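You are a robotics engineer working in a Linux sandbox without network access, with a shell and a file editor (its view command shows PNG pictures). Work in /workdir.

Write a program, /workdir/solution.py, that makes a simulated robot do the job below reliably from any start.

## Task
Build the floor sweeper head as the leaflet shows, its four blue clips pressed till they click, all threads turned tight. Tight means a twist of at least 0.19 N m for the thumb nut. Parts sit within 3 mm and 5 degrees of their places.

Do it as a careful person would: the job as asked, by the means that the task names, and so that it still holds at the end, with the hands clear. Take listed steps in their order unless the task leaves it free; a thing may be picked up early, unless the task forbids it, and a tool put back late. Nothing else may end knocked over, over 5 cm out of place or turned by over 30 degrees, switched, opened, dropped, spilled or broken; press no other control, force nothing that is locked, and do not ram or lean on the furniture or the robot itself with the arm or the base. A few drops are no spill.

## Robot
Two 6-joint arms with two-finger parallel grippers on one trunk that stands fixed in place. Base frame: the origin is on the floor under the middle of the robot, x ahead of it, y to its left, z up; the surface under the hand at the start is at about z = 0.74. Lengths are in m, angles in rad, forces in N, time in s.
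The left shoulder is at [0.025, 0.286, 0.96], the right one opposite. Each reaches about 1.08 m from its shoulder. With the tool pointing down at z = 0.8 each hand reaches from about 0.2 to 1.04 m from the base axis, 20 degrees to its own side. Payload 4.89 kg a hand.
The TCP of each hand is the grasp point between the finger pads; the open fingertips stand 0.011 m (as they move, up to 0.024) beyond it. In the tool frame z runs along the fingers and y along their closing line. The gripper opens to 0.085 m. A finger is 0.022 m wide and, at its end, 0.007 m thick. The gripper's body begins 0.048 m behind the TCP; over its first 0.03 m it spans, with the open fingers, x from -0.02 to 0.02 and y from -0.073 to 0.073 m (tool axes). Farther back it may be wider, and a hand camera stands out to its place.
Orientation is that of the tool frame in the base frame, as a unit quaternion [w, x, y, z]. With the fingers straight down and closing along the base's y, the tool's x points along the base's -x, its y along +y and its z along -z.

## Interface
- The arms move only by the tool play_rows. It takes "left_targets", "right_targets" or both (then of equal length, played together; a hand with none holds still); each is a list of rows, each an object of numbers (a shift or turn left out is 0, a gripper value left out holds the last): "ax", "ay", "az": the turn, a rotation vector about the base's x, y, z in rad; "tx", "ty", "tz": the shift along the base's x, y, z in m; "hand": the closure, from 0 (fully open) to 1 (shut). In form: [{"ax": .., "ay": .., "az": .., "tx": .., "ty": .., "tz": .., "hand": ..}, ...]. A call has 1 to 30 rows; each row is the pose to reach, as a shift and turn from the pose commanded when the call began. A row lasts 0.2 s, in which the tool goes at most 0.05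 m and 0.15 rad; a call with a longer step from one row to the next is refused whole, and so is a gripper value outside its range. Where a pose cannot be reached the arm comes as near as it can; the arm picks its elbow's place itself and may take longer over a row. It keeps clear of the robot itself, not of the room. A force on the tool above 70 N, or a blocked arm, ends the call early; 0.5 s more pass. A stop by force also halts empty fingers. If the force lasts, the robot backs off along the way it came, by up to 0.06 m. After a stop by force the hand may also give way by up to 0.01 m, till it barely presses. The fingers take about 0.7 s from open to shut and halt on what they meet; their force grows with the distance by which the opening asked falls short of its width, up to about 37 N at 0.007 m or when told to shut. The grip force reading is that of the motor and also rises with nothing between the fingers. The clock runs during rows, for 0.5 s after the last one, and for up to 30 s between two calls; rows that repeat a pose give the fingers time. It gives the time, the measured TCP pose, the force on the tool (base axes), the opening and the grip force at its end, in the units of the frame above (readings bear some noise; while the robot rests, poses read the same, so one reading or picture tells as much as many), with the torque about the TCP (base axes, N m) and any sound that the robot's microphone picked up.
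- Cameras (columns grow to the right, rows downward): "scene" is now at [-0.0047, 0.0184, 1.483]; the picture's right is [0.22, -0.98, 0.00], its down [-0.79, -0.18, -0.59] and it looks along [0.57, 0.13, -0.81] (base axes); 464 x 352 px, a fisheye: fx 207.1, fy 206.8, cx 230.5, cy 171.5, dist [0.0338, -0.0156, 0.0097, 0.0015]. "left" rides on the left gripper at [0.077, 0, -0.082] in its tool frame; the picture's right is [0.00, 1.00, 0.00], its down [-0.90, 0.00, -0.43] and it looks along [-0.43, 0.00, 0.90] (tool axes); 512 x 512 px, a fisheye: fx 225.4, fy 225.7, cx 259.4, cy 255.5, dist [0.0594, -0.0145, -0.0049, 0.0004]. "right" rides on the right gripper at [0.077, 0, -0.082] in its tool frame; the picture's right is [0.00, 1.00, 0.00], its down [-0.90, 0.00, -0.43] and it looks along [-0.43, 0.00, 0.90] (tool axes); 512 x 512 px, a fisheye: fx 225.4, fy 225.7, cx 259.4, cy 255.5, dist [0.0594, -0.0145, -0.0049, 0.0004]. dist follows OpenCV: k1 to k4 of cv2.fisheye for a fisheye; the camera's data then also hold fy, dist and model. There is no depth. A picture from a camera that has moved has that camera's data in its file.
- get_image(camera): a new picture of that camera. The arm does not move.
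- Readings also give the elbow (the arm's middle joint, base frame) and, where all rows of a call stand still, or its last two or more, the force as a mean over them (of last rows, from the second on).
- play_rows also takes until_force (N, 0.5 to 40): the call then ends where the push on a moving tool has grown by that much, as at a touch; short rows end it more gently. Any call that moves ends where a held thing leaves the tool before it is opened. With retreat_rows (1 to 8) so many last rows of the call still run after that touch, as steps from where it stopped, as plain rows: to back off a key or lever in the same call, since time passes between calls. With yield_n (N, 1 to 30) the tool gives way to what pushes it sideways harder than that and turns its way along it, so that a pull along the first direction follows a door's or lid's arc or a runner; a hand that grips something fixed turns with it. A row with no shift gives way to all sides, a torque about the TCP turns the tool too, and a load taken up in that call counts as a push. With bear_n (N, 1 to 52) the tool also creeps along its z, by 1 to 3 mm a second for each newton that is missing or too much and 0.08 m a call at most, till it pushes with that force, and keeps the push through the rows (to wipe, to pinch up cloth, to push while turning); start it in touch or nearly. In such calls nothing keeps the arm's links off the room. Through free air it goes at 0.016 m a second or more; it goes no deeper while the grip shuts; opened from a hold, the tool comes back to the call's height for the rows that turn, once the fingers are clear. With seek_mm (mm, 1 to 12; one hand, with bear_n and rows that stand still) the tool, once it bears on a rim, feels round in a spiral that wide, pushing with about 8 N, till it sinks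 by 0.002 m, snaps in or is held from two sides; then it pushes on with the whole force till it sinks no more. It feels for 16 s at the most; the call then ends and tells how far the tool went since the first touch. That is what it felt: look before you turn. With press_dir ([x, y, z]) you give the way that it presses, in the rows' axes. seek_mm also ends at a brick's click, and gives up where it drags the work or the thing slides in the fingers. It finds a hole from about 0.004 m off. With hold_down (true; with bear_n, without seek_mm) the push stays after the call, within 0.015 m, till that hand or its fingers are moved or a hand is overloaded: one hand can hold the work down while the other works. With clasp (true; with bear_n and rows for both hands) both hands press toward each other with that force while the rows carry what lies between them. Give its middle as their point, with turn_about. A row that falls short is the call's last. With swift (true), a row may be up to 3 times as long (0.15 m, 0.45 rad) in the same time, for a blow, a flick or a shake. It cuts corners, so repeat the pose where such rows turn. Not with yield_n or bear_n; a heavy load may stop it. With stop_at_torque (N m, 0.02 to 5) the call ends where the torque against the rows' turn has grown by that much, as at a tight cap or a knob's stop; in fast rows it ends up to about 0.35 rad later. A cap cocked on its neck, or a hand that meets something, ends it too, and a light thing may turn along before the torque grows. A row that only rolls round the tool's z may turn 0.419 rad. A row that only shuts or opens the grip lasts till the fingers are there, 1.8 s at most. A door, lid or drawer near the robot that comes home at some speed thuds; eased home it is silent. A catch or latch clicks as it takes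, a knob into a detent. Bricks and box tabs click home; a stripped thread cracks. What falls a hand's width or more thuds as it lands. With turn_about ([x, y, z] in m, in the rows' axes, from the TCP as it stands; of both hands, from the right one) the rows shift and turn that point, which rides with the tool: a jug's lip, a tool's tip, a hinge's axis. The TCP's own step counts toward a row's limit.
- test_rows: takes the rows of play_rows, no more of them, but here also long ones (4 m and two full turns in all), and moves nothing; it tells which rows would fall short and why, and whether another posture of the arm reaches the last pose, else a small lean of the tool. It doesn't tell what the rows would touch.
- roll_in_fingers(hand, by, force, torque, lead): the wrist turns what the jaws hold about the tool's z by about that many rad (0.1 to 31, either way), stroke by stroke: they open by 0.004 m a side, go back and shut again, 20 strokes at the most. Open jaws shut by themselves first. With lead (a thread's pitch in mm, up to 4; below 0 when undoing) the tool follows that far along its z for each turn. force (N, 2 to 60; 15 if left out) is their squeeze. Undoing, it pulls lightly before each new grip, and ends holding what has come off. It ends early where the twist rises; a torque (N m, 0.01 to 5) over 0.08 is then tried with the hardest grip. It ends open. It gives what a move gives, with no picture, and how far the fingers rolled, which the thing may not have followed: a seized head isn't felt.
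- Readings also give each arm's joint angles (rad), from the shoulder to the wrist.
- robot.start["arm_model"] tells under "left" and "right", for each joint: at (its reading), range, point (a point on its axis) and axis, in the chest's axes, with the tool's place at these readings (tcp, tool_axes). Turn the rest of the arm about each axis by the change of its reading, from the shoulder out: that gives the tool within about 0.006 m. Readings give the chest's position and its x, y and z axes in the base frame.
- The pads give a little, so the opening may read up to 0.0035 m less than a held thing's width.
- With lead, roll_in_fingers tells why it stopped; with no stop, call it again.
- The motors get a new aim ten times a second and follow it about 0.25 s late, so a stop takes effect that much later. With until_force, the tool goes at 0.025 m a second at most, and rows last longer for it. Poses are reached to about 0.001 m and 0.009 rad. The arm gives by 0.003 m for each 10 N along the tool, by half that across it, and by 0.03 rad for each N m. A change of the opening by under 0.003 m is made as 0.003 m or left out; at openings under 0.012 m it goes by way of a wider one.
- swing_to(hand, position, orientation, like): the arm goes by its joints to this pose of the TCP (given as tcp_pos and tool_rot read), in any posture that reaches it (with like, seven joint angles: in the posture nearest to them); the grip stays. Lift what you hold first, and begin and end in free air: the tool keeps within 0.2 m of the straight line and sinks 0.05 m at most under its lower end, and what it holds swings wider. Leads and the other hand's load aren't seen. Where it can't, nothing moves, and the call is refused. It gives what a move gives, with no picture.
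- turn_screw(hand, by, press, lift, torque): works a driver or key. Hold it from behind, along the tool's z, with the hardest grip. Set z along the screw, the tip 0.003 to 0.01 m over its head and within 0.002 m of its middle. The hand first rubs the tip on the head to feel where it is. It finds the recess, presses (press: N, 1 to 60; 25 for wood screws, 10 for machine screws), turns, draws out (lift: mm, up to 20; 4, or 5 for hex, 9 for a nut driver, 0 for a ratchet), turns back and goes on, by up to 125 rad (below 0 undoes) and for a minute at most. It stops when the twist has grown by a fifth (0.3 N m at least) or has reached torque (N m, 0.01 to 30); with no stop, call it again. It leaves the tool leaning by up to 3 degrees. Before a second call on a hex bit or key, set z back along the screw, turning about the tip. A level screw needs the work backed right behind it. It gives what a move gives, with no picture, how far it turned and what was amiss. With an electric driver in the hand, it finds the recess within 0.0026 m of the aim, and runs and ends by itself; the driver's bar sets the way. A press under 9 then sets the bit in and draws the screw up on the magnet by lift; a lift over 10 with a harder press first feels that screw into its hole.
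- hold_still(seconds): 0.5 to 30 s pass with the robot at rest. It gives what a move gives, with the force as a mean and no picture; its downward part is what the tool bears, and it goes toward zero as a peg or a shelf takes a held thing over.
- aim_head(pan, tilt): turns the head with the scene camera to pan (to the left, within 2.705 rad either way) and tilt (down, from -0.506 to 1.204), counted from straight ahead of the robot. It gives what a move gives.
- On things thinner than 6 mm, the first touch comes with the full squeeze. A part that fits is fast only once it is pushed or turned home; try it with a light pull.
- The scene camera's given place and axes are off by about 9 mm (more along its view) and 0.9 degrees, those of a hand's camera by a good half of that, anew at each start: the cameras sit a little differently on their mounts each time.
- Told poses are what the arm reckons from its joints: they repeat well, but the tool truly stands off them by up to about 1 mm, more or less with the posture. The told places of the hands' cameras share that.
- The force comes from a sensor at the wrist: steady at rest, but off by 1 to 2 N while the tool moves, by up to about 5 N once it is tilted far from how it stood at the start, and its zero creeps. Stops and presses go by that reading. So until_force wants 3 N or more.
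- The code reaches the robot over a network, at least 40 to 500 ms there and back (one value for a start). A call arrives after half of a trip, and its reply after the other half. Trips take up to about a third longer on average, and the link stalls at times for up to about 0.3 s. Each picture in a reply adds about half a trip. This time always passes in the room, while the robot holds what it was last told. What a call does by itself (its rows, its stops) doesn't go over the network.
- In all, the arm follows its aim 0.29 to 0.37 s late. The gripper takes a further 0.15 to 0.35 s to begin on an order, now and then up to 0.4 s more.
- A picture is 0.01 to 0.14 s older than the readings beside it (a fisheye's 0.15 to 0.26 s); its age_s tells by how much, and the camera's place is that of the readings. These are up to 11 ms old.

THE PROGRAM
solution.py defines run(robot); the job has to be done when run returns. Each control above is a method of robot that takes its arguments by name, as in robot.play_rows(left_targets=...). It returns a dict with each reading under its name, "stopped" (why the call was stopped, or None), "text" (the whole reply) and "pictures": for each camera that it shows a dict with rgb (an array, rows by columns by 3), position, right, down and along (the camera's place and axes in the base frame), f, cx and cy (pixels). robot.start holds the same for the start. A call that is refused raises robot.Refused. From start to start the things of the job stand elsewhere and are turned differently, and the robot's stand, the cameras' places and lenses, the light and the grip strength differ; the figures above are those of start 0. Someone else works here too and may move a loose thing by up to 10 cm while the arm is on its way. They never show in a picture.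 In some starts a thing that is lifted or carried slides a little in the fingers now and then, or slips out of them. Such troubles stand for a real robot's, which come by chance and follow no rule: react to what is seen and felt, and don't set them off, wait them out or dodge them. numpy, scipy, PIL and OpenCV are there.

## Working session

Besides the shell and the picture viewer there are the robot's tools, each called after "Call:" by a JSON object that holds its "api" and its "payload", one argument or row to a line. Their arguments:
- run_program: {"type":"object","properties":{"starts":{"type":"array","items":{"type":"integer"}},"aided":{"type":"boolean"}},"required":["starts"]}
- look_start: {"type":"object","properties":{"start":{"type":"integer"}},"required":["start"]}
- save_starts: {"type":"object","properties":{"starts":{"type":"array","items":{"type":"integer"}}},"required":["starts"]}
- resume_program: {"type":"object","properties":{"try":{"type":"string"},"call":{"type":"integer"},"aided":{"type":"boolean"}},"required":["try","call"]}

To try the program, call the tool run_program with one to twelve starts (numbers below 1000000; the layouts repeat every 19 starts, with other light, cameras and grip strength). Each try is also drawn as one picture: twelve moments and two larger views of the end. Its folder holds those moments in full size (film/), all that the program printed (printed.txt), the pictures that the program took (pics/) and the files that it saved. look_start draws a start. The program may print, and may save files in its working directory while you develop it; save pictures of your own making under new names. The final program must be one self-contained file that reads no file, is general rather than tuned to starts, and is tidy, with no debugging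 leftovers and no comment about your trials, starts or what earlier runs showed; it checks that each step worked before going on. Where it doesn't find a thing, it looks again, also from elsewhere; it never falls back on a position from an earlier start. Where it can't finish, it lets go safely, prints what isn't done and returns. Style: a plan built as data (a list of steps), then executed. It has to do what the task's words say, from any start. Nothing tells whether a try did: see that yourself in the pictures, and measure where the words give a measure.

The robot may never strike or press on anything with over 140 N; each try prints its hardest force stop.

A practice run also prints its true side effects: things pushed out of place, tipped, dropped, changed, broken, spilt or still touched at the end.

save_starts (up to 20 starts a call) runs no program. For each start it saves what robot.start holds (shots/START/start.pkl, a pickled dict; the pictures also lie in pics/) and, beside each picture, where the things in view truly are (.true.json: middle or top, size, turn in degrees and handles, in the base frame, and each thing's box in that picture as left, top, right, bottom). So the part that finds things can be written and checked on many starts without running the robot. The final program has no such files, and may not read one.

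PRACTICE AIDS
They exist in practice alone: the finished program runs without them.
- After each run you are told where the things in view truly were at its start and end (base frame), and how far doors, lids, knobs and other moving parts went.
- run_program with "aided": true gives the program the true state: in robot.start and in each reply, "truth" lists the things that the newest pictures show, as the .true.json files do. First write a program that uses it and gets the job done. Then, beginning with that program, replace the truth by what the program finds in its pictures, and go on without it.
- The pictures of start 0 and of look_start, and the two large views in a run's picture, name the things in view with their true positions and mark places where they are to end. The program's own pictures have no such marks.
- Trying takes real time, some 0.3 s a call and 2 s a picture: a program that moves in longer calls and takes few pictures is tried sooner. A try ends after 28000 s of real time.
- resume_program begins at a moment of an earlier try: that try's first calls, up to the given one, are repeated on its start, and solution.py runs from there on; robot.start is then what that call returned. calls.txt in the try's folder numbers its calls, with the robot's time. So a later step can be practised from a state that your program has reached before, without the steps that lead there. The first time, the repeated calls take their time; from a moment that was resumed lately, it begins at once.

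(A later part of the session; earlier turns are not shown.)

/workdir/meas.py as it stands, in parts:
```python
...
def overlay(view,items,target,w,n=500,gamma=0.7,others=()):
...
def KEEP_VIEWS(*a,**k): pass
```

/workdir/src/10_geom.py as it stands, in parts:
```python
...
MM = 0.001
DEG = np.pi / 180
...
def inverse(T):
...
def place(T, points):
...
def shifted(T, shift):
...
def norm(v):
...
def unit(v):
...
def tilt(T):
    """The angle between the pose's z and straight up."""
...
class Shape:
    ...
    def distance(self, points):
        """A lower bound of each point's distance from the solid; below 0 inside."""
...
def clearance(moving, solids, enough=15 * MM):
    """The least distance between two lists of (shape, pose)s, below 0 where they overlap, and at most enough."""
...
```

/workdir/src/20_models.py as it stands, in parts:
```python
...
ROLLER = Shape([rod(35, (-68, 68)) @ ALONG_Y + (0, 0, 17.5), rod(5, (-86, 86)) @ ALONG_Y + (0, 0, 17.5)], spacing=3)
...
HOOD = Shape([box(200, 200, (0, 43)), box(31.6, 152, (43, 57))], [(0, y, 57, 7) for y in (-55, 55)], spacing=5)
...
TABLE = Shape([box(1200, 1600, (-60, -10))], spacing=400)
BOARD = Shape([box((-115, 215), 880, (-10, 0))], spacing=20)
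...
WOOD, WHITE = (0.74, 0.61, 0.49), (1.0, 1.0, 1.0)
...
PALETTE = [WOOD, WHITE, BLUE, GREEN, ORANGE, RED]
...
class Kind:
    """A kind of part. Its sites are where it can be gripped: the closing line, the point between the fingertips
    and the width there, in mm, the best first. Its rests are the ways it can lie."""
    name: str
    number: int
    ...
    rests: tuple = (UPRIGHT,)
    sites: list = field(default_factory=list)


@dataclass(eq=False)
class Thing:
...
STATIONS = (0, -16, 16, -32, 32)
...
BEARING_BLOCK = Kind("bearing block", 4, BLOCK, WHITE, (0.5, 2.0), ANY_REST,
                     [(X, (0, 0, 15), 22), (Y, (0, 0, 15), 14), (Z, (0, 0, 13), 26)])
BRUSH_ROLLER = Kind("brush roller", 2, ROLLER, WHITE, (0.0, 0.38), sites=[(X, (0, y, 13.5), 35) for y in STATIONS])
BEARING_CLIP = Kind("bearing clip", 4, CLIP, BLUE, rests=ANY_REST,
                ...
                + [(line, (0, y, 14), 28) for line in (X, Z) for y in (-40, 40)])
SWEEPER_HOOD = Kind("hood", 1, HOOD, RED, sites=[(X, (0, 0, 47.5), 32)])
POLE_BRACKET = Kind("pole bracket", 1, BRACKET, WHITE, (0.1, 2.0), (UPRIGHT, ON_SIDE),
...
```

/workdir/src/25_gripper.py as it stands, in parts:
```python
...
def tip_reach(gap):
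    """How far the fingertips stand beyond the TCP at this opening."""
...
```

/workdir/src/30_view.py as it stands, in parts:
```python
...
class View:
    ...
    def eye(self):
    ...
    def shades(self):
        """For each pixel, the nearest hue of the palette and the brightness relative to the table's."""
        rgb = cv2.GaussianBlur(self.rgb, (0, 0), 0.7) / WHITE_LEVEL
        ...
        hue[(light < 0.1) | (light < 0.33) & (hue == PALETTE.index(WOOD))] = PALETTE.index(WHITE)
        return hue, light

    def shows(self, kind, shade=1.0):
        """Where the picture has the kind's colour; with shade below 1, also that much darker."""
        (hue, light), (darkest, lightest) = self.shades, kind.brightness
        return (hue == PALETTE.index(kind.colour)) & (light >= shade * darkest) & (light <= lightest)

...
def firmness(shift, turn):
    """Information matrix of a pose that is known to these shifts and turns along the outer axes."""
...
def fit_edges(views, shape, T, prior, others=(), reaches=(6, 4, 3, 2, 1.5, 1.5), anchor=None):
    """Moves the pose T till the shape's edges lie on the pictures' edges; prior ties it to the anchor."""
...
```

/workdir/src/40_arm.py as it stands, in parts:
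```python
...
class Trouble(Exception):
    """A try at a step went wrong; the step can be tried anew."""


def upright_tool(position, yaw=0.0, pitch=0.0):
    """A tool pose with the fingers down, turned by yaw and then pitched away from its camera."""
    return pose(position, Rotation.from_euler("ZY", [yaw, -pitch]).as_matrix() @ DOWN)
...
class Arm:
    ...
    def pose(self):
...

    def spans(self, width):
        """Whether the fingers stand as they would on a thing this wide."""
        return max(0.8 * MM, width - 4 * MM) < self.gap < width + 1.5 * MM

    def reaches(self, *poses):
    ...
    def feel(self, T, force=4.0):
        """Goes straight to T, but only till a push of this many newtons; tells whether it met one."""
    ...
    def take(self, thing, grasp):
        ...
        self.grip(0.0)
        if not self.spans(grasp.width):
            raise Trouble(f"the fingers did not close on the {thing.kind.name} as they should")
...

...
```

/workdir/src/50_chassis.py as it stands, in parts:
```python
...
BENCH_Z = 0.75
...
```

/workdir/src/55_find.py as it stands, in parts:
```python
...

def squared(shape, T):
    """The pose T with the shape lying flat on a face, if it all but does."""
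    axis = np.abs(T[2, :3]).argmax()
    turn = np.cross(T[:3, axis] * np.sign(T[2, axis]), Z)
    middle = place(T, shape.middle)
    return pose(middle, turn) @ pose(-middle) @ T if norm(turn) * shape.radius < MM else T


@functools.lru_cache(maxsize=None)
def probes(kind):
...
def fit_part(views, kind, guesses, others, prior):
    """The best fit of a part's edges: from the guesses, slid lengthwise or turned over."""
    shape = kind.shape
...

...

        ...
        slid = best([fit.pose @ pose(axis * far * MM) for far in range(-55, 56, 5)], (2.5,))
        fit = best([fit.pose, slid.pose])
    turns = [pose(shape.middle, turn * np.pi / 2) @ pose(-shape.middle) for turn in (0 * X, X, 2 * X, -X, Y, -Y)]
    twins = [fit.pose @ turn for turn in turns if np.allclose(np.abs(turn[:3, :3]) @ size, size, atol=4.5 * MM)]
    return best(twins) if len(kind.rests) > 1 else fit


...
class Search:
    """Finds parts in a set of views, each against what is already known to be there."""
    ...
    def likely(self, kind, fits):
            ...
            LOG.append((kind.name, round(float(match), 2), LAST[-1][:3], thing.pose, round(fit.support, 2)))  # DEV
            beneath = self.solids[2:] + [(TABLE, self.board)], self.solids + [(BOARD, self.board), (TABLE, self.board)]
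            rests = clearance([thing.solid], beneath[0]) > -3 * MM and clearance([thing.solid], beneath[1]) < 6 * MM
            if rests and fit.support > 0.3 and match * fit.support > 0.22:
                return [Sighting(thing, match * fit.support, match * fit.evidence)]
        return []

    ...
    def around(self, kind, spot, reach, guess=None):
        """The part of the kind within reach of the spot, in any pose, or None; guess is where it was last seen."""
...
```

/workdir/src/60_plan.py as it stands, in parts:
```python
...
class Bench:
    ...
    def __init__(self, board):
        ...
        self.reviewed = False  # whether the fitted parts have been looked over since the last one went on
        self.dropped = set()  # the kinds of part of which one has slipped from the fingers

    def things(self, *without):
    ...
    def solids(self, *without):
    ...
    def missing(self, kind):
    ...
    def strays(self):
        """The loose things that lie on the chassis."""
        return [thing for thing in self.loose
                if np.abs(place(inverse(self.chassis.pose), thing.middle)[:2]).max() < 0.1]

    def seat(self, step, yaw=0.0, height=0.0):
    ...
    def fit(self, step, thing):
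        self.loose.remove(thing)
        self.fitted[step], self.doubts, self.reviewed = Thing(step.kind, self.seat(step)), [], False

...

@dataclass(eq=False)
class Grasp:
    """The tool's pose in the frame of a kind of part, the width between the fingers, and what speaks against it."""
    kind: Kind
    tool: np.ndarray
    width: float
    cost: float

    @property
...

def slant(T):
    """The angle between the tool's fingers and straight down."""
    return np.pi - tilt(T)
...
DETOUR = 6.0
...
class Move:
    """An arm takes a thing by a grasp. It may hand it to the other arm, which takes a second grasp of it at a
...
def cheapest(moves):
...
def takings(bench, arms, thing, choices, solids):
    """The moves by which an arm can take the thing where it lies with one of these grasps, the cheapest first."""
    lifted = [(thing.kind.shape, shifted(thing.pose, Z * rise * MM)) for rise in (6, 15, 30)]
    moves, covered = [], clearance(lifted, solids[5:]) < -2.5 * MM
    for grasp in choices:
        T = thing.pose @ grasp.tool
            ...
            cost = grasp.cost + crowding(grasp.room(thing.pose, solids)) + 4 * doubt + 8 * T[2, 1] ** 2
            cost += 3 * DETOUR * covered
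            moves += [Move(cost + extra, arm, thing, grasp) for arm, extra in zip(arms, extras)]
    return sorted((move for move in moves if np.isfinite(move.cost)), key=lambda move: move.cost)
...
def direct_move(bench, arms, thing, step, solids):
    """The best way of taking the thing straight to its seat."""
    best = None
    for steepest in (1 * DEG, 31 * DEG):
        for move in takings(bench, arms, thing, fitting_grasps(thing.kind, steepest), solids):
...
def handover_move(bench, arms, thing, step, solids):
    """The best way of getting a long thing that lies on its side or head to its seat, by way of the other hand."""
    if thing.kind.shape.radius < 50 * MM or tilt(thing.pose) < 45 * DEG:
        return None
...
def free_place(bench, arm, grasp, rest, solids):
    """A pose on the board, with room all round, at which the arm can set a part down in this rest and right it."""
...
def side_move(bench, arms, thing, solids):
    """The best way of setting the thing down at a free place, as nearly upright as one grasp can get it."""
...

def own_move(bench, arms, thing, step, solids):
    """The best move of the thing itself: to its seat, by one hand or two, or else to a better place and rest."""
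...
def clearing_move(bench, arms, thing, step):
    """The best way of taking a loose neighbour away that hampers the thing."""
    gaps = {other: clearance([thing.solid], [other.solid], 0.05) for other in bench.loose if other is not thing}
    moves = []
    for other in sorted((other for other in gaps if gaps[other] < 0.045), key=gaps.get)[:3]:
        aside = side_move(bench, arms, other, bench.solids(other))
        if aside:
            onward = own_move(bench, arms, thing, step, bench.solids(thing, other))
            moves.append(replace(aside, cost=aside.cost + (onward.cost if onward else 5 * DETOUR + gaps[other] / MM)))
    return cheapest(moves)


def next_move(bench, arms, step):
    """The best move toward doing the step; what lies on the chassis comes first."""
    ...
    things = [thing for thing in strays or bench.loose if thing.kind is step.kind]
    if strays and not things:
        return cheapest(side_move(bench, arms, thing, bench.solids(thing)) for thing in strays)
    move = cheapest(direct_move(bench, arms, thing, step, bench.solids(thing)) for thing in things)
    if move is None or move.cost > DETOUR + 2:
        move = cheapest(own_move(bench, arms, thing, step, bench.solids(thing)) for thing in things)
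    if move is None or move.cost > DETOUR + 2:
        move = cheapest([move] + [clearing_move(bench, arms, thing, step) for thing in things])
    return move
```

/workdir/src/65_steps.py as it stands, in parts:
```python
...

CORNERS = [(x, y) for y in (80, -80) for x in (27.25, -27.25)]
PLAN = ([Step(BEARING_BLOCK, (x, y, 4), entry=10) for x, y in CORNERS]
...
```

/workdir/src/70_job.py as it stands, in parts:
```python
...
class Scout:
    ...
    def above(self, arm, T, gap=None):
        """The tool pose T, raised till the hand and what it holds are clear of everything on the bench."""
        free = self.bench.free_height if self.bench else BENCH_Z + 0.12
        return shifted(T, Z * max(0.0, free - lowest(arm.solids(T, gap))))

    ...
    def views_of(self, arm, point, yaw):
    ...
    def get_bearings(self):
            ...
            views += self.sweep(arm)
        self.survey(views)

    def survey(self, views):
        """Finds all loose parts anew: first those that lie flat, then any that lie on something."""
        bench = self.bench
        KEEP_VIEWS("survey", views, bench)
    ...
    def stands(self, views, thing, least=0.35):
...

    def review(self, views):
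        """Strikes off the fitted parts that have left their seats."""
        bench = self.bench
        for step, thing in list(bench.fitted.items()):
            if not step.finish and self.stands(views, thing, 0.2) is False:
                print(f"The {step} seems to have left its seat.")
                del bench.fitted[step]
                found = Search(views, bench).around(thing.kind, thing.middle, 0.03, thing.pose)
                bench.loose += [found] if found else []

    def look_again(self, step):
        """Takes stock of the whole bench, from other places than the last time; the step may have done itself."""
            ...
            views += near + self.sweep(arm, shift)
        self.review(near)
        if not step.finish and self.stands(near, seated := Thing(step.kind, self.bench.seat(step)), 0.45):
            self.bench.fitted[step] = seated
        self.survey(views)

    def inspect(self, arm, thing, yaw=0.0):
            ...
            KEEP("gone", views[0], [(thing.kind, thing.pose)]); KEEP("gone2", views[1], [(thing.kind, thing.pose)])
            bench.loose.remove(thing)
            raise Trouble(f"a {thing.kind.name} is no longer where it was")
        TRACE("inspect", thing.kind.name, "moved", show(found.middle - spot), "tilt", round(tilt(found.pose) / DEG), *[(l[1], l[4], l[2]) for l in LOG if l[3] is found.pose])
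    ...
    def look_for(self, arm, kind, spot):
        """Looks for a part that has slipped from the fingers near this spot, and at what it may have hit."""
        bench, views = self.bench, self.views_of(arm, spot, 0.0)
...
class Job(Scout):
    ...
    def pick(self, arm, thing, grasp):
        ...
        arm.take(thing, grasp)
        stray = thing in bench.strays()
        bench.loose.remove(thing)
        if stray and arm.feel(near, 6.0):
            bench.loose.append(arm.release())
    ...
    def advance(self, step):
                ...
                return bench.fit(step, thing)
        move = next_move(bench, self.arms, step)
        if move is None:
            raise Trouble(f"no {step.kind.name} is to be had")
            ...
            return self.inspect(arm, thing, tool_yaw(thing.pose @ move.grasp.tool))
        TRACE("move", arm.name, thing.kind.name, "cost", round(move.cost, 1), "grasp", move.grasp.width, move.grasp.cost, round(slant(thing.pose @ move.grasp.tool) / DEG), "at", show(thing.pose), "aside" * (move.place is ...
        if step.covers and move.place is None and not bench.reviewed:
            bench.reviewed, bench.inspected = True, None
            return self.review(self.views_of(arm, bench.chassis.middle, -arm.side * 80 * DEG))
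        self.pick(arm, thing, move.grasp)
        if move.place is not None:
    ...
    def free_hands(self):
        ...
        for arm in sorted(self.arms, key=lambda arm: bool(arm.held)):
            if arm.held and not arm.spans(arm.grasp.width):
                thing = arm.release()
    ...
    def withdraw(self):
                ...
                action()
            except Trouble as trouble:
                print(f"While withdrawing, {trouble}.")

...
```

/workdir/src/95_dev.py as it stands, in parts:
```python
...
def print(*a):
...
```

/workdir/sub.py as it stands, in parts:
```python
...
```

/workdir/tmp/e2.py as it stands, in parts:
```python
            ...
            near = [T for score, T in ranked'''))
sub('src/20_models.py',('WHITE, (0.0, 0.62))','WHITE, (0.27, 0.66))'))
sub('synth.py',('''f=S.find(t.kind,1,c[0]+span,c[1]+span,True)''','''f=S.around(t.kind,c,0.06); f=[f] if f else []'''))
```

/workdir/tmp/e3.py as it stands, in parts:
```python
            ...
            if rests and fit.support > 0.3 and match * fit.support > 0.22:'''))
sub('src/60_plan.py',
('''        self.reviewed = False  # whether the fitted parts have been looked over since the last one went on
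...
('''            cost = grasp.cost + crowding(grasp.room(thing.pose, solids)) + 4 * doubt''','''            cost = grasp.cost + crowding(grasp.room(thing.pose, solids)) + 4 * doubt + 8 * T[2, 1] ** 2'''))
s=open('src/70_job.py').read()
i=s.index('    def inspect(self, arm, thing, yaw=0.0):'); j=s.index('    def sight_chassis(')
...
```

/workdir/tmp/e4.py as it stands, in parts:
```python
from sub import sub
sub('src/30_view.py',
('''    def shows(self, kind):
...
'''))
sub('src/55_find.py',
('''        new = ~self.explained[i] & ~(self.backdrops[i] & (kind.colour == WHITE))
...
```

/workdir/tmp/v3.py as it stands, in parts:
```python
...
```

View /workdir/tmp/a.png

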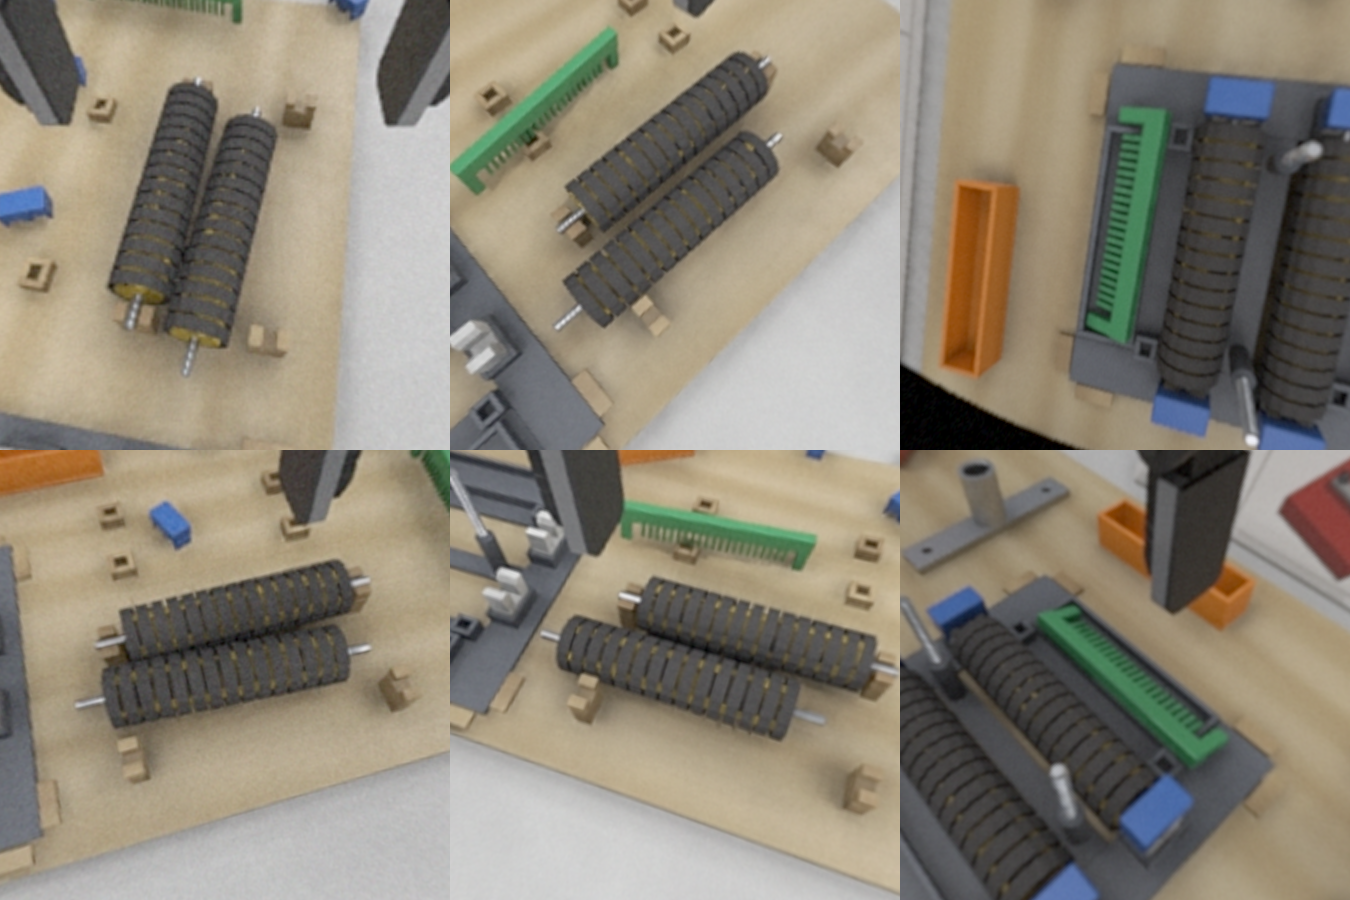

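```bash
cd /workdir && python3 - <<'EOF'
from sub import sub
sub('src/20_models.py',
('''    """A kind of part. Its sites are where it can be gripped: the closing line, the point between the fingertips
    and the width there, in mm, the best first. Its rests are the ways it can lie."""''',
'''    """A kind of part. Its sites are where it can be gripped: the closing line, the point between the fingertips
    and the width there, in mm, the best first. Its rests are the ways it can lie. Bluest is the most by which
    its blue may outweigh its red, which tells a plain grey from the slate of the chassis."""'''),
('''    sites: list = field(default_factory=list)
''','''    sites: list = field(default_factory=list)
    bluest: float = np.inf
    hollow: bool = False
'''),
('''(Z, (0, 0, 13), 26)])''','''(Z, (0, 0, 13), 26)], bluest=1.06)'''),
('''BRUSH_ROLLER = Kind("brush roller", 2, ROLLER, WHITE, (0.0, 0.38), sites=[(X, (0, y, 13.5), 35) for y in STATIONS])''',
'''BRUSH_ROLLER = Kind("brush roller", 2, ROLLER, WHITE, (0.0, 0.38), bluest=1.06,
                    sites=[(X, (0, y, 13.5), 35) for y in (*STATIONS, -54, 54)]
                    + [(X, (0, y, 13.5), 5) for y in (-82, 82)])'''),
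('''sites=[(X, (0, 0, 47.5), 32)])''','''sites=[(X, (0, y, 47.5), 32) for y in (0, -16, 16)], hollow=True)'''),
)
sub('src/30_view.py',
('''        """For each pixel, the nearest hue of the palette and the brightness relative to the table's."""''',
'''        """For each pixel, the nearest hue of the palette, the brightness relative to the table's, and blue over red."""'''),
('''        return hue, light

''','''        red, _, blue = cv2.split(cv2.GaussianBlur(rgb, (0, 0), 0.7) + 0.01)
        return hue, light, blue / red

'''),
('''        (hue, light), (darkest, lightest) = self.shades, kind.brightness
        return (hue == PALETTE.index(kind.colour)) & (light >= shade * darkest) & (light <= lightest)''',
'''        (hue, light, tint), (darkest, lightest) = self.shades, kind.brightness
        bright = (light >= shade * darkest) & (light <= lightest)
        return bright & (hue == PALETTE.index(kind.colour)) & (tint < kind.bluest)'''))
sub('src/55_find.py',
('''def squared(shape, T):
    """The pose T with the shape lying flat on a face, if it all but does."""
    axis = np.abs(T[2, :3]).argmax()
    turn = np.cross(T[:3, axis] * np.sign(T[2, axis]), Z)
    middle = place(T, shape.middle)
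''','''def squared(shape, T):
    """The pose T with the shape lying flat on a face, if it all but does; a roller is taken to lie unrolled."""
    middle = place(T, shape.middle)
    if shape is ROLLER:
        across = unit(np.cross(T[:3, 1], Z))
        T = pose(middle, np.column_stack([across, T[:3, 1], np.cross(across, T[:3, 1])])) @ pose(-shape.middle)
    axis = np.abs(T[2, :3]).argmax()
    turn = np.cross(T[:3, axis] * np.sign(T[2, axis]), Z)
'''),
('''            beneath = self.solids[2:] + [(TABLE, self.board)], self.solids + [(BOARD, self.board), (TABLE, self.board)]
            rests = clearance([thing.solid], beneath[0]) > -3 * MM and clearance([thing.solid], beneath[1]) < 6 * MM
            if rests and fit.support > 0.3 and match * fit.support > 0.22:
''','''            table, board = (TABLE, self.board), (BOARD, self.board)
            sinks = clearance([thing.solid], [table] + self.solids[2:] * (not kind.hollow)) < -3 * MM
            floats = clearance([thing.solid], [table, board] + self.solids) > 6 * MM
            if not sinks and not floats and fit.support > 0.3 and match * fit.support > 0.22:
'''))
sub('src/60_plan.py',
('''        self.dropped = set()  # the kinds of part of which one has slipped from the fingers
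''','''        self.dropped = set()  # the kinds of part of which one has slipped from the fingers since then
'''),
('''        """The loose things that lie on the chassis."""
        return [thing for thing in self.loose
                if np.abs(place(inverse(self.chassis.pose), thing.middle)[:2]).max() < 0.1]
''','''        """The loose things that lie on the chassis or reach over it."""
        return [thing for thing in self.loose if clearance([thing.solid], [(HOOD, self.chassis.pose)]) < -2 * MM
                or np.abs(place(inverse(self.chassis.pose), thing.middle)[:2]).max() < 0.1]

    def exposed(self):
        """The steps whose parts lie loose in their seats, with nothing fitted over them."""
        return [step for step, thing in self.fitted.items() if not step.finish and not step.covers
                and not covered(thing, [other.solid for other in self.fitted.values() if other is not thing])]

    def remove(self, thing):
        self.loose = [other for other in self.loose if other is not thing]
        self.fitted = {step: other for step, other in self.fitted.items() if other is not thing}
'''),
('''        self.loose.remove(thing)
        self.fitted[step]''','''        self.remove(thing)
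        self.fitted[step]'''),
('''@dataclass(eq=False)
class Grasp:
    """The tool's pose in the frame of a kind of part, the width between the fingers, and what speaks against it."""
    kind: Kind
    tool: np.ndarray
    width: float
    cost: float
''','''def covered(thing, solids):
    """Whether one of the solids keeps the thing from rising."""
    lifted = [(thing.kind.shape, shifted(thing.pose, Z * rise * MM)) for rise in (4, 6, 15, 30)]
    return not thing.kind.hollow and clearance(lifted, solids) < -2 * MM


@dataclass(eq=False)
class Grasp:
    """The tool's pose in the frame of a kind of part, the width between the fingers, what speaks against it, and
    how far the part may sway as they shut."""
    kind: Kind
    tool: np.ndarray
    width: float
    cost: float
    sway: float = 0.0
'''),
('''def slant(T):
''','''def pinches(thing):
    """Grasps of whatever of the thing stands out as it lies, be there faces for the pads or not."""
    shape, up, found = thing.kind.shape, thing.pose[2, :3], []
    cloud = np.random.default_rng(0).uniform(shape.low, shape.high, (20000, 3))
    cloud = np.vstack([cloud[shape.distance(cloud) < 0], shape.points])
    for axis, side, lean in itertools.product(np.eye(3)[np.abs(up) < 0.9], (1, -1), (0, -25, 25)):
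        line = side * unit(np.cross(axis, up))
        along = Rotation.from_rotvec(line * lean * DEG).apply(-up)
        axes = np.column_stack([np.cross(line, along), line, along])
        x, y, z = (cloud @ axes).T
        for off, depth in itertools.product(np.arange(-84, 85, 7) * MM, np.array([4, 6, 9, 13, 20]) * MM):
            near = np.abs(x - x.mean() - off) < 12.5 * MM
            if x.min() - 5 * MM < x.mean() + off < x.max() + 5 * MM:
                tip = z[near].min() + depth
                caught, firm = y[near & (z < tip + MM)], y[near & (z < tip - 3 * MM)]
                width, middle = np.ptp(caught), (caught.min() + caught.max()) / 2
                cost = (width - np.ptp(firm)) / (2 * MM) + abs(off) / (30 * MM) + 12 * MM / depth + abs(lean) / 25
                if width < 60 * MM:
                    tool = pose(axes @ (x.mean() + off, middle, tip - tip_reach(width)), axes)
                    found.append(Grasp(thing.kind, tool, width, cost, sway=25 * MM))
    return found


def slant(T):
'''),
('''    lifted = [(thing.kind.shape, shifted(thing.pose, Z * rise * MM)) for rise in (6, 15, 30)]
    moves, covered = [], clearance(lifted, solids[5:]) < -2.5 * MM
''','''    moves, burden = [], 3 * DETOUR * covered(thing, solids[5:])
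'''),
('''            cost += 3 * DETOUR * covered
            moves += [Move(cost + extra,''','''            moves += [Move(cost + burden + extra,'''),
('''def own_move(''','''def snatch_move(bench, arms, thing, solids):
    """The best way of pinching a thing that offers no proper grasp, and setting it down at a free place."""
    rest = tuple(Rotation.from_matrix(thing.pose[:3, :3]).as_rotvec())
    for move in takings(bench, arms, thing, pinches(thing), solids)[:6]:
        spot = free_place(bench, move.arm, move.grasp, rest, solids)
        if spot is not None:
            return replace(move, cost=3 * DETOUR + move.cost, place=spot)
    return None


def own_move('''),
('''    """The best way of taking a loose neighbour away that hampers the thing."""
    gaps = {other: clearance([thing.solid], [other.solid], 0.05) for other in bench.loose if other is not thing}
''','''    """The best way of taking a neighbour away that hampers the thing."""
    movable = bench.loose + [bench.fitted[done] for done in bench.exposed()]
    gaps = {other: clearance([thing.solid], [other.solid], 0.05) for other in movable if other is not thing}
'''),
('''        aside = side_move(bench, arms, other, bench.solids(other))
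        if aside:
            onward = own_move(bench, arms, thing, step, bench.solids(thing, other))
            moves.append(replace(aside, cost=aside.cost + (onward.cost if onward else 5 * DETOUR + gaps[other] / MM)))
''','''        onward = own_move(bench, arms, thing, step, bench.solids(thing, other))
        aside = (onward or gaps[other] < 10 * MM) and side_move(bench, arms, other, bench.solids(other))
        if aside:
            more = (onward.cost if onward else 5 * DETOUR + gaps[other] / MM) + DETOUR * (other not in bench.loose)
            moves.append(replace(aside, cost=aside.cost + more))
'''),
('''    if strays and not things:
        return cheapest(side_move(bench, arms, thing, bench.solids(thing)) for thing in strays)
    move = cheapest(direct_move(bench, arms, thing, step, bench.solids(thing)) for thing in things)
    if move is None or move.cost > DETOUR + 2:
        move = cheapest(own_move(bench, arms, thing, step, bench.solids(thing)) for thing in things)
    if move is None or move.cost > DETOUR + 2:
        move = cheapest([move] + [clearing_move(bench, arms, thing, step) for thing in things])
    return move
''','''    ways = [(0.0, lambda thing: direct_move(bench, arms, thing, step, bench.solids(thing))),
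            (DETOUR + 2, lambda thing: own_move(bench, arms, thing, step, bench.solids(thing))),
            (DETOUR + 2, lambda thing: clearing_move(bench, arms, thing, step)),
            (3 * DETOUR, lambda thing: snatch_move(bench, arms, thing, bench.solids(thing)))]
    move = None
    for good_enough, way in ways:
        if move is None or move.cost > good_enough:
            move = cheapest([move, *map(way, things or strays)])
    return move
'''),
('''    """The best way of taking the thing straight to its seat."""
    best = None
    for steepest in (1 * DEG, 31 * DEG):''','''    """The best way of taking the thing straight to the step's seat, if it is of the kind for it."""
    best = None
    for steepest in (1 * DEG, 31 * DEG) if thing.kind is step.kind else ():'''),
('''    if thing.kind.shape.radius < 50 * MM or tilt(thing.pose) < 45 * DEG:''','''    if thing.kind is not step.kind or thing.kind.shape.radius < 50 * MM or tilt(thing.pose) < 45 * DEG:'''),
)
sub('src/65_steps.py',
('''CORNERS = [(x, y) for y in (80, -80) for x in (27.25, -27.25)]''','''CORNERS = [(x, y) for x in (27.25, -27.25) for y in (80, -80)]'''))
sub('src/40_arm.py',
('''    def spans(self, width):
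        """Whether the fingers stand as they would on a thing this wide."""
        return max(0.8 * MM, width - 4 * MM) < self.gap < width + 1.5 * MM
''','''    def spans(self, grasp):
        """Whether the fingers stand as they would in this grasp."""
        return max(0.8 * MM, grasp.width - 4 * MM - 2 * grasp.sway) < self.gap < grasp.width + 1.5 * MM + grasp.sway
'''),
('''self.spans(grasp.width)''','''self.spans(grasp)'''))
sub('src/70_job.py',
('''        free = self.bench.free_height if self.bench else BENCH_Z + 0.12
''','''        free = (self.bench.free_height if self.bench else BENCH_Z + 0.12) + (arm.grasp.sway if arm.held else 0.0)
'''),
('''    def review(self, views):
        """Strikes off the fitted parts that have left their seats."""
        bench = self.bench
        for step, thing in list(bench.fitted.items()):
            if not step.finish and self.stands(views, thing, 0.2) is False:
                print(f"The {step} seems to have left its seat.")
                del bench.fitted[step]
                found = Search(views, bench).around(thing.kind, thing.middle, 0.03, thing.pose)
                bench.loose += [found] if found else []
''','''    def review(self, arm):
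        """Looks the chassis over, and strikes off the fitted parts that have left their seats."""
        bench = self.bench
        bench.reviewed, bench.dropped, bench.inspected = True, set(), None
        views = self.views_of(arm, bench.chassis.middle, -arm.side * 80 * DEG)
        KEEP_VIEWS("review", views, bench)
        self.sight_chassis(views)
        for step in bench.exposed():
            thing = bench.fitted[step]
            if self.stands(views, thing, 0.2) is False:
                print(f"The {step} seems to have left its seat.")
                bench.remove(thing)
                found = Search(views, bench).around(thing.kind, thing.middle, 0.03, thing.pose)
                bench.loose += [found] if found else []
'''),
('''        self.review(near)
        if not step.finish and self.stands(near, seated := Thing(step.kind, self.bench.seat(step)), 0.45):
            self.bench.fitted[step] = seated
        self.survey(views)
''','''        self.survey(views)
        seated = Thing(step.kind, self.bench.seat(step))
        if self.bench.missing(step.kind) and not step.finish and self.stands(near, seated):
            self.bench.fit(step, seated)
'''),
('''            bench.loose.remove(thing)
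            raise Trouble(f"a {thing.kind.name} is no longer''','''            bench.remove(thing)
            raise Trouble(f"a {thing.kind.name} is no longer'''),
('''near this spot, and at what it may have hit."""''','''near this spot."""'''),
('''        bench.loose += [found] if found else []
        self.review(views)
''','''        bench.loose += [found] if found else []
'''),
('''        stray = thing in bench.strays()
        bench.loose.remove(thing)
        if stray and arm.feel(near, 6.0):''','''        may_catch = grasp.sway or thing in bench.strays() or thing not in bench.loose
        bench.remove(thing)
        if may_catch and arm.feel(near, 6.0):'''),
('''        move = next_move(bench, self.arms, step)
''','''        due = bench.dropped or step.covers and not bench.reviewed
        if due and bench.exposed() and not bench.strays() and not any(map(bench.missing, bench.dropped)):
            return self.review(min(self.arms, key=lambda arm: norm(arm.aim[:3, 3] - bench.chassis.middle)))
        move = next_move(bench, self.arms, step)
'''),
('''        if step.covers and move.place is None and not bench.reviewed:
            bench.reviewed, bench.inspected = True, None
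            return self.review(self.views_of(arm, bench.chassis.middle, -arm.side * 80 * DEG))
''',''),
('''not arm.spans(arm.grasp.width)''','''not arm.spans(arm.grasp)'''),
('''            except Trouble as trouble:
                print(f"While''','''            except MISHAPS as trouble:
                print(f"While'''),
('''            except Trouble as trouble:
                print(f"{step}: {trouble}.")''','''            except MISHAPS as trouble:
                print(f"{step}: {trouble}.")
                isinstance(trouble, Trouble) or print(__import__("traceback").format_exc())  # DEV'''),
('''"aside" * (move.place is not None),''','''"aside" * (move.place is not None), "SNATCH" * bool(move.grasp.sway),'''),
)
sub('src/90_run.py',('except Trouble as','except MISHAPS as'))
sub('src/40_arm.py',('''    """A try at a step went wrong; the step can be tried anew."""
''','''    """A try at a step went wrong; the step can be tried anew."""


MISHAPS = (Trouble, ValueError, cv2.error)  # the last two come of fits to pictures that show too little
'''))
EOF
./build.sh; grep -n "shades" src/*.py; for c in "014_start48 159 brush_roller 0.707 0.048" "014_start41 383 hood 0.635 0.142" "014_start44 448 hood 0.712 0.137" "014_start52 504 hood 0.749 0.18"; do set -- $c; ./py tmp/v3.py $1 $2 "${3/_/ }" $4 $5; done
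```

```text
2087 solution.py
src/30_view.py:76:    def shades(self):
src/30_view.py:86:        (hue, light, tint), (darkest, lightest) = self.shades, kind.brightness
src/55_find.py:166:        light = view.shades[1]
src/55_find.py:168:        white = ((view.shades[0] == PALETTE.index(WHITE)) & (light > 0.5)).astype(np.float32)
014_start48 [0.70826971 0.05622375 0.78071448] 3
   0.63 0.25 [(17, 0.25, 2), (17, 0.25, 2)] [0.714 0.049 0.767] 0 -16.7
   0.8 0.34 [(51, 0.34, 2), (49, 0.33, 2)] [0.708 0.056 0.781] 22 -2.3
014_start41 [0.63545439 0.14331293 0.79944193] 3
   0.55 0.27 [(45, 0.27, 2), (44, 0.27, 2)] [0.634 0.146 0.778] 4 -21.5
   0.65 0.76 [(300, 0.76, 2), (300, 0.76, 2)] [0.635 0.143 0.799] 10 -21.4
014_start44 [0.7113503  0.13590997 0.79658805] 4
   0.53 0.19 [(-5, 0.19, 2), (-7, 0.19, 2)] [0.712 0.141 0.781] 2 -21.5
   0.64 0.68 [(268, 0.68, 2), (268, 0.68, 2)] [0.711 0.136 0.797] 9 -21.5
014_start52 [0.74856964 0.17946427 0.80586213] 5
   0.45 0.21 [(6, 0.21, 2), (5, 0.21, 2)] [0.75  0.181 0.779] 4 -21.4
   0.68 0.66 [(278, 0.66, 2), (278, 0.66, 2)] [0.749 0.179 0.806] 11 -21.5
```

```bash
cd /workdir && ./py tmp/v3.py 014_start48 159 "brush roller" 0.707 0.048; cp tmp/a.png tmp/b.png; ./py tmp/v4.py 014_start48 159 "brush roller" 0.707 0.048
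```

```text
014_start48 [0.70826971 0.05622375 0.78071448] 4
   0.63 0.25 [(17, 0.25, 2), (17, 0.25, 2)] [0.714 0.049 0.767] 0 -16.7
   0.8 0.34 [(51, 0.34, 2), (49, 0.33, 2)] [0.708 0.056 0.781] 22 -2.3
```

View /workdir/tmp/b.png

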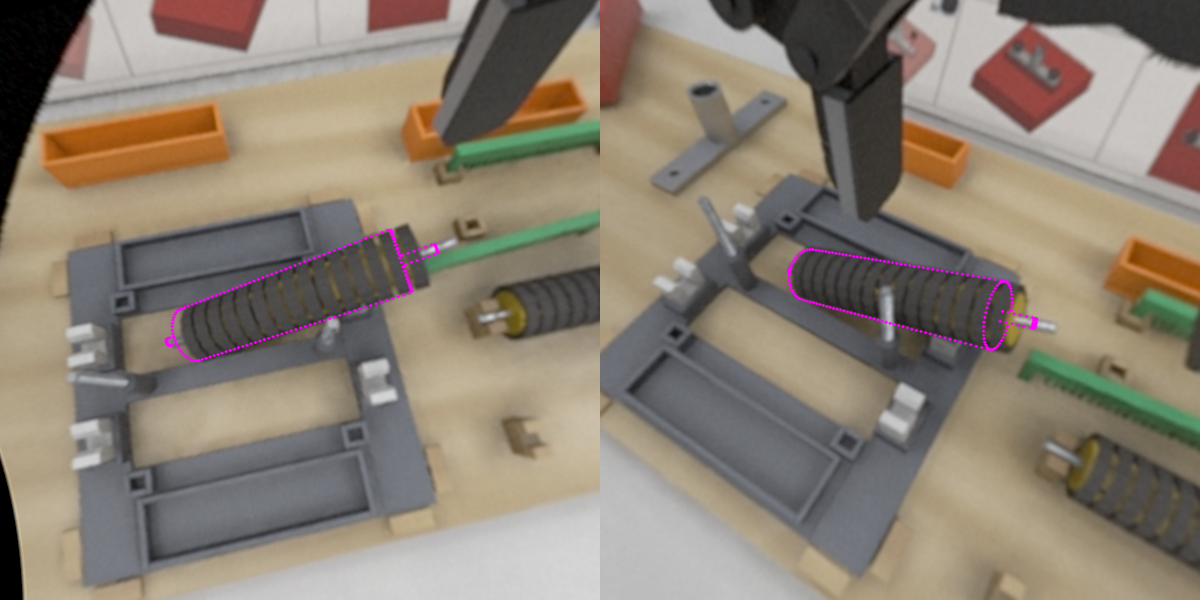

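View /workdir/tmp/a.png

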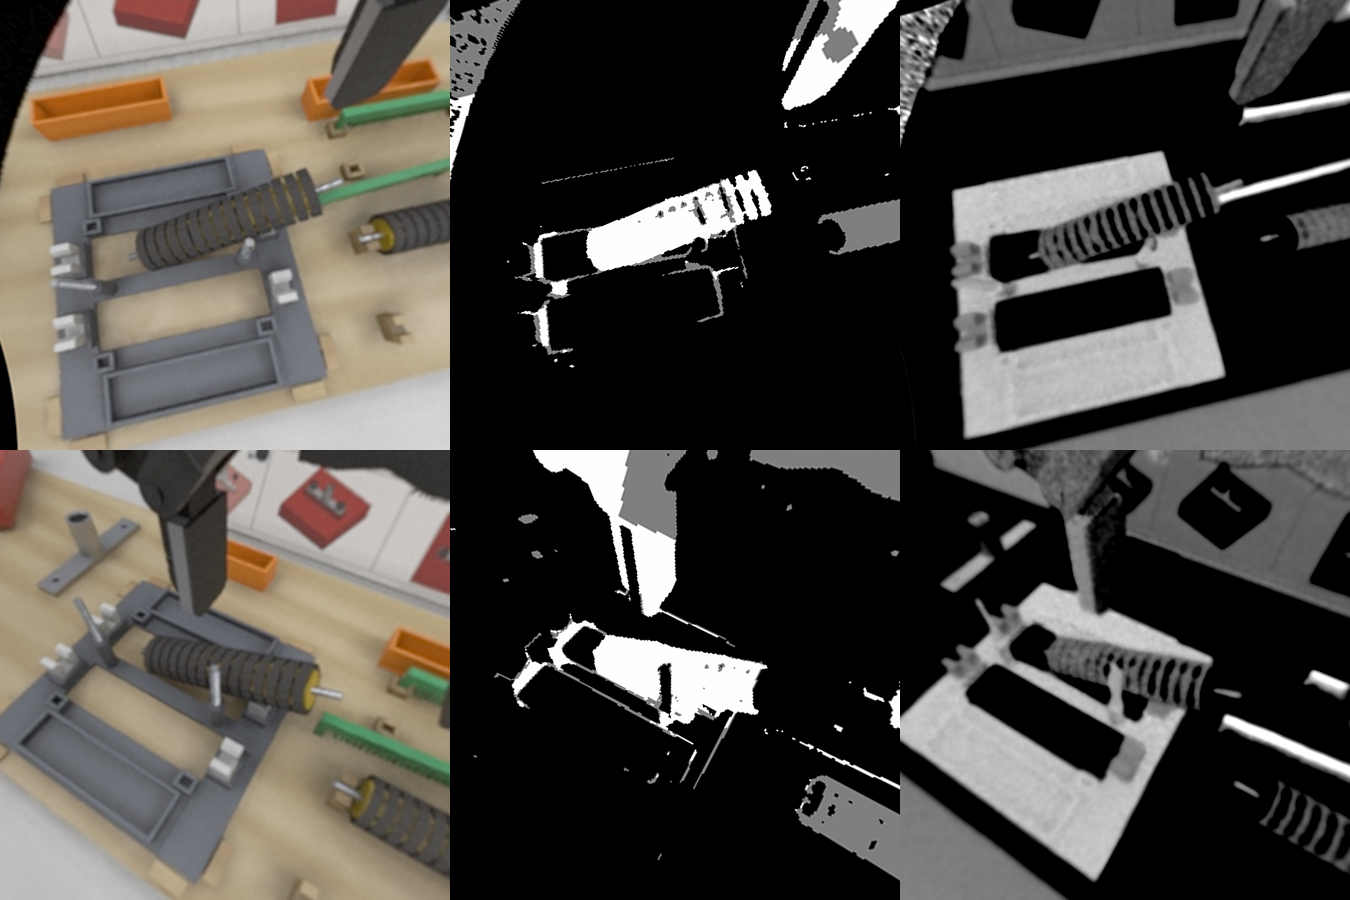

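```bash
cd /workdir && python3 - <<'EOF'
from sub import sub
sub('src/55_find.py',
('''    """The best fit of a part's edges: from the guesses, slid lengthwise or turned over."""''',
'''    """The best fit of a part's edges: from the guesses, slid lengthwise or toward the camera, or turned over."""'''),
('''        fit = best([fit.pose, slid.pose])
''','''        fit = best([fit.pose, slid.pose])
    if fit.support < 0.5 and tilt(fit.pose) > 6 * DEG:
        toward = unit(np.mean([view.eye for view in views], 0) - middle) if views else Z
        fit = best([shifted(fit.pose, toward * far * MM) for far in range(-12, 13, 4)])
'''))
EOF
./py tmp/v3.py 014_start48 159 "brush roller" 0.707 0.048;  ./py tmp/v3.py 014_start48 193 "brush roller" 0.707 0.048
```

```text
014_start48 [0.70770885 0.0539759  0.78296985] 3
   0.63 0.25 [(17, 0.25, 2), (17, 0.25, 2)] [0.714 0.049 0.767] 0 -16.7
   0.81 0.33 [(49, 0.33, 2), (49, 0.33, 2), (47, 0.33, 2)] [0.708 0.054 0.783] 21 -1.3
014_start48 [0.7071212  0.04803305 0.78605672] 9
   0.7 0.24 [(23, 0.24, 2), (19, 0.23, 2)] [0.708 0.048 0.77 ] 4 -10.1
   0.87 0.48 [(206, 0.48, 2), (205, 0.48, 2), (205, 0.48, 2)] [0.707 0.048 0.786] 18 0.7
```

```bash
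cd /workdir && cat > tmp/v8.py <<'EOF'
import sys; sys.path.insert(0,'/workdir')
from vw import *
K=BRUSH_ROLLER; p=np.array([0.707,0.048,0.78])
V,b,k=load_views('014_start48',193); T=Search(V,b).around(K,p,0.05).pose
V,b,k=load_views('014_start48',159); S=Search(V,b)
print([v.eye for v in V])
f=fit_edges(V,ROLLER,T,firmness(4*MM,8*DEG),S.solids,(5,4,3,2,1.5,1.5)); print(place(f.pose,ROLLER.middle),f.support,f.evidence,tilt(squared(ROLLER,f.pose))/DEG)
f=fit_edges(V,ROLLER,T,firmness(4*MM,8*DEG),S.solids,(2,1.5,1.5)); print(place(f.pose,ROLLER.middle),f.support,f.evidence,tilt(squared(ROLLER,f.pose))/DEG)
save('tmp/a.png',grid([overlay(v,[(ROLLER,P)],p,0.22,600) for P in (T,f.pose) for v in V],2))
EOF
./py tmp/v8.py
```

```text
[array([0.65239901, 0.05961165, 0.98548201]), array([ 0.59831523, -0.01575921,  0.98565558])]
[0.707237   0.04872804 0.78628141] 0.5229313578688709 119.48460241148223 18.346814127635167
[0.7073106  0.04871648 0.78619928] 0.5336673527337894 123.45692051150208 18.240536509930298
```

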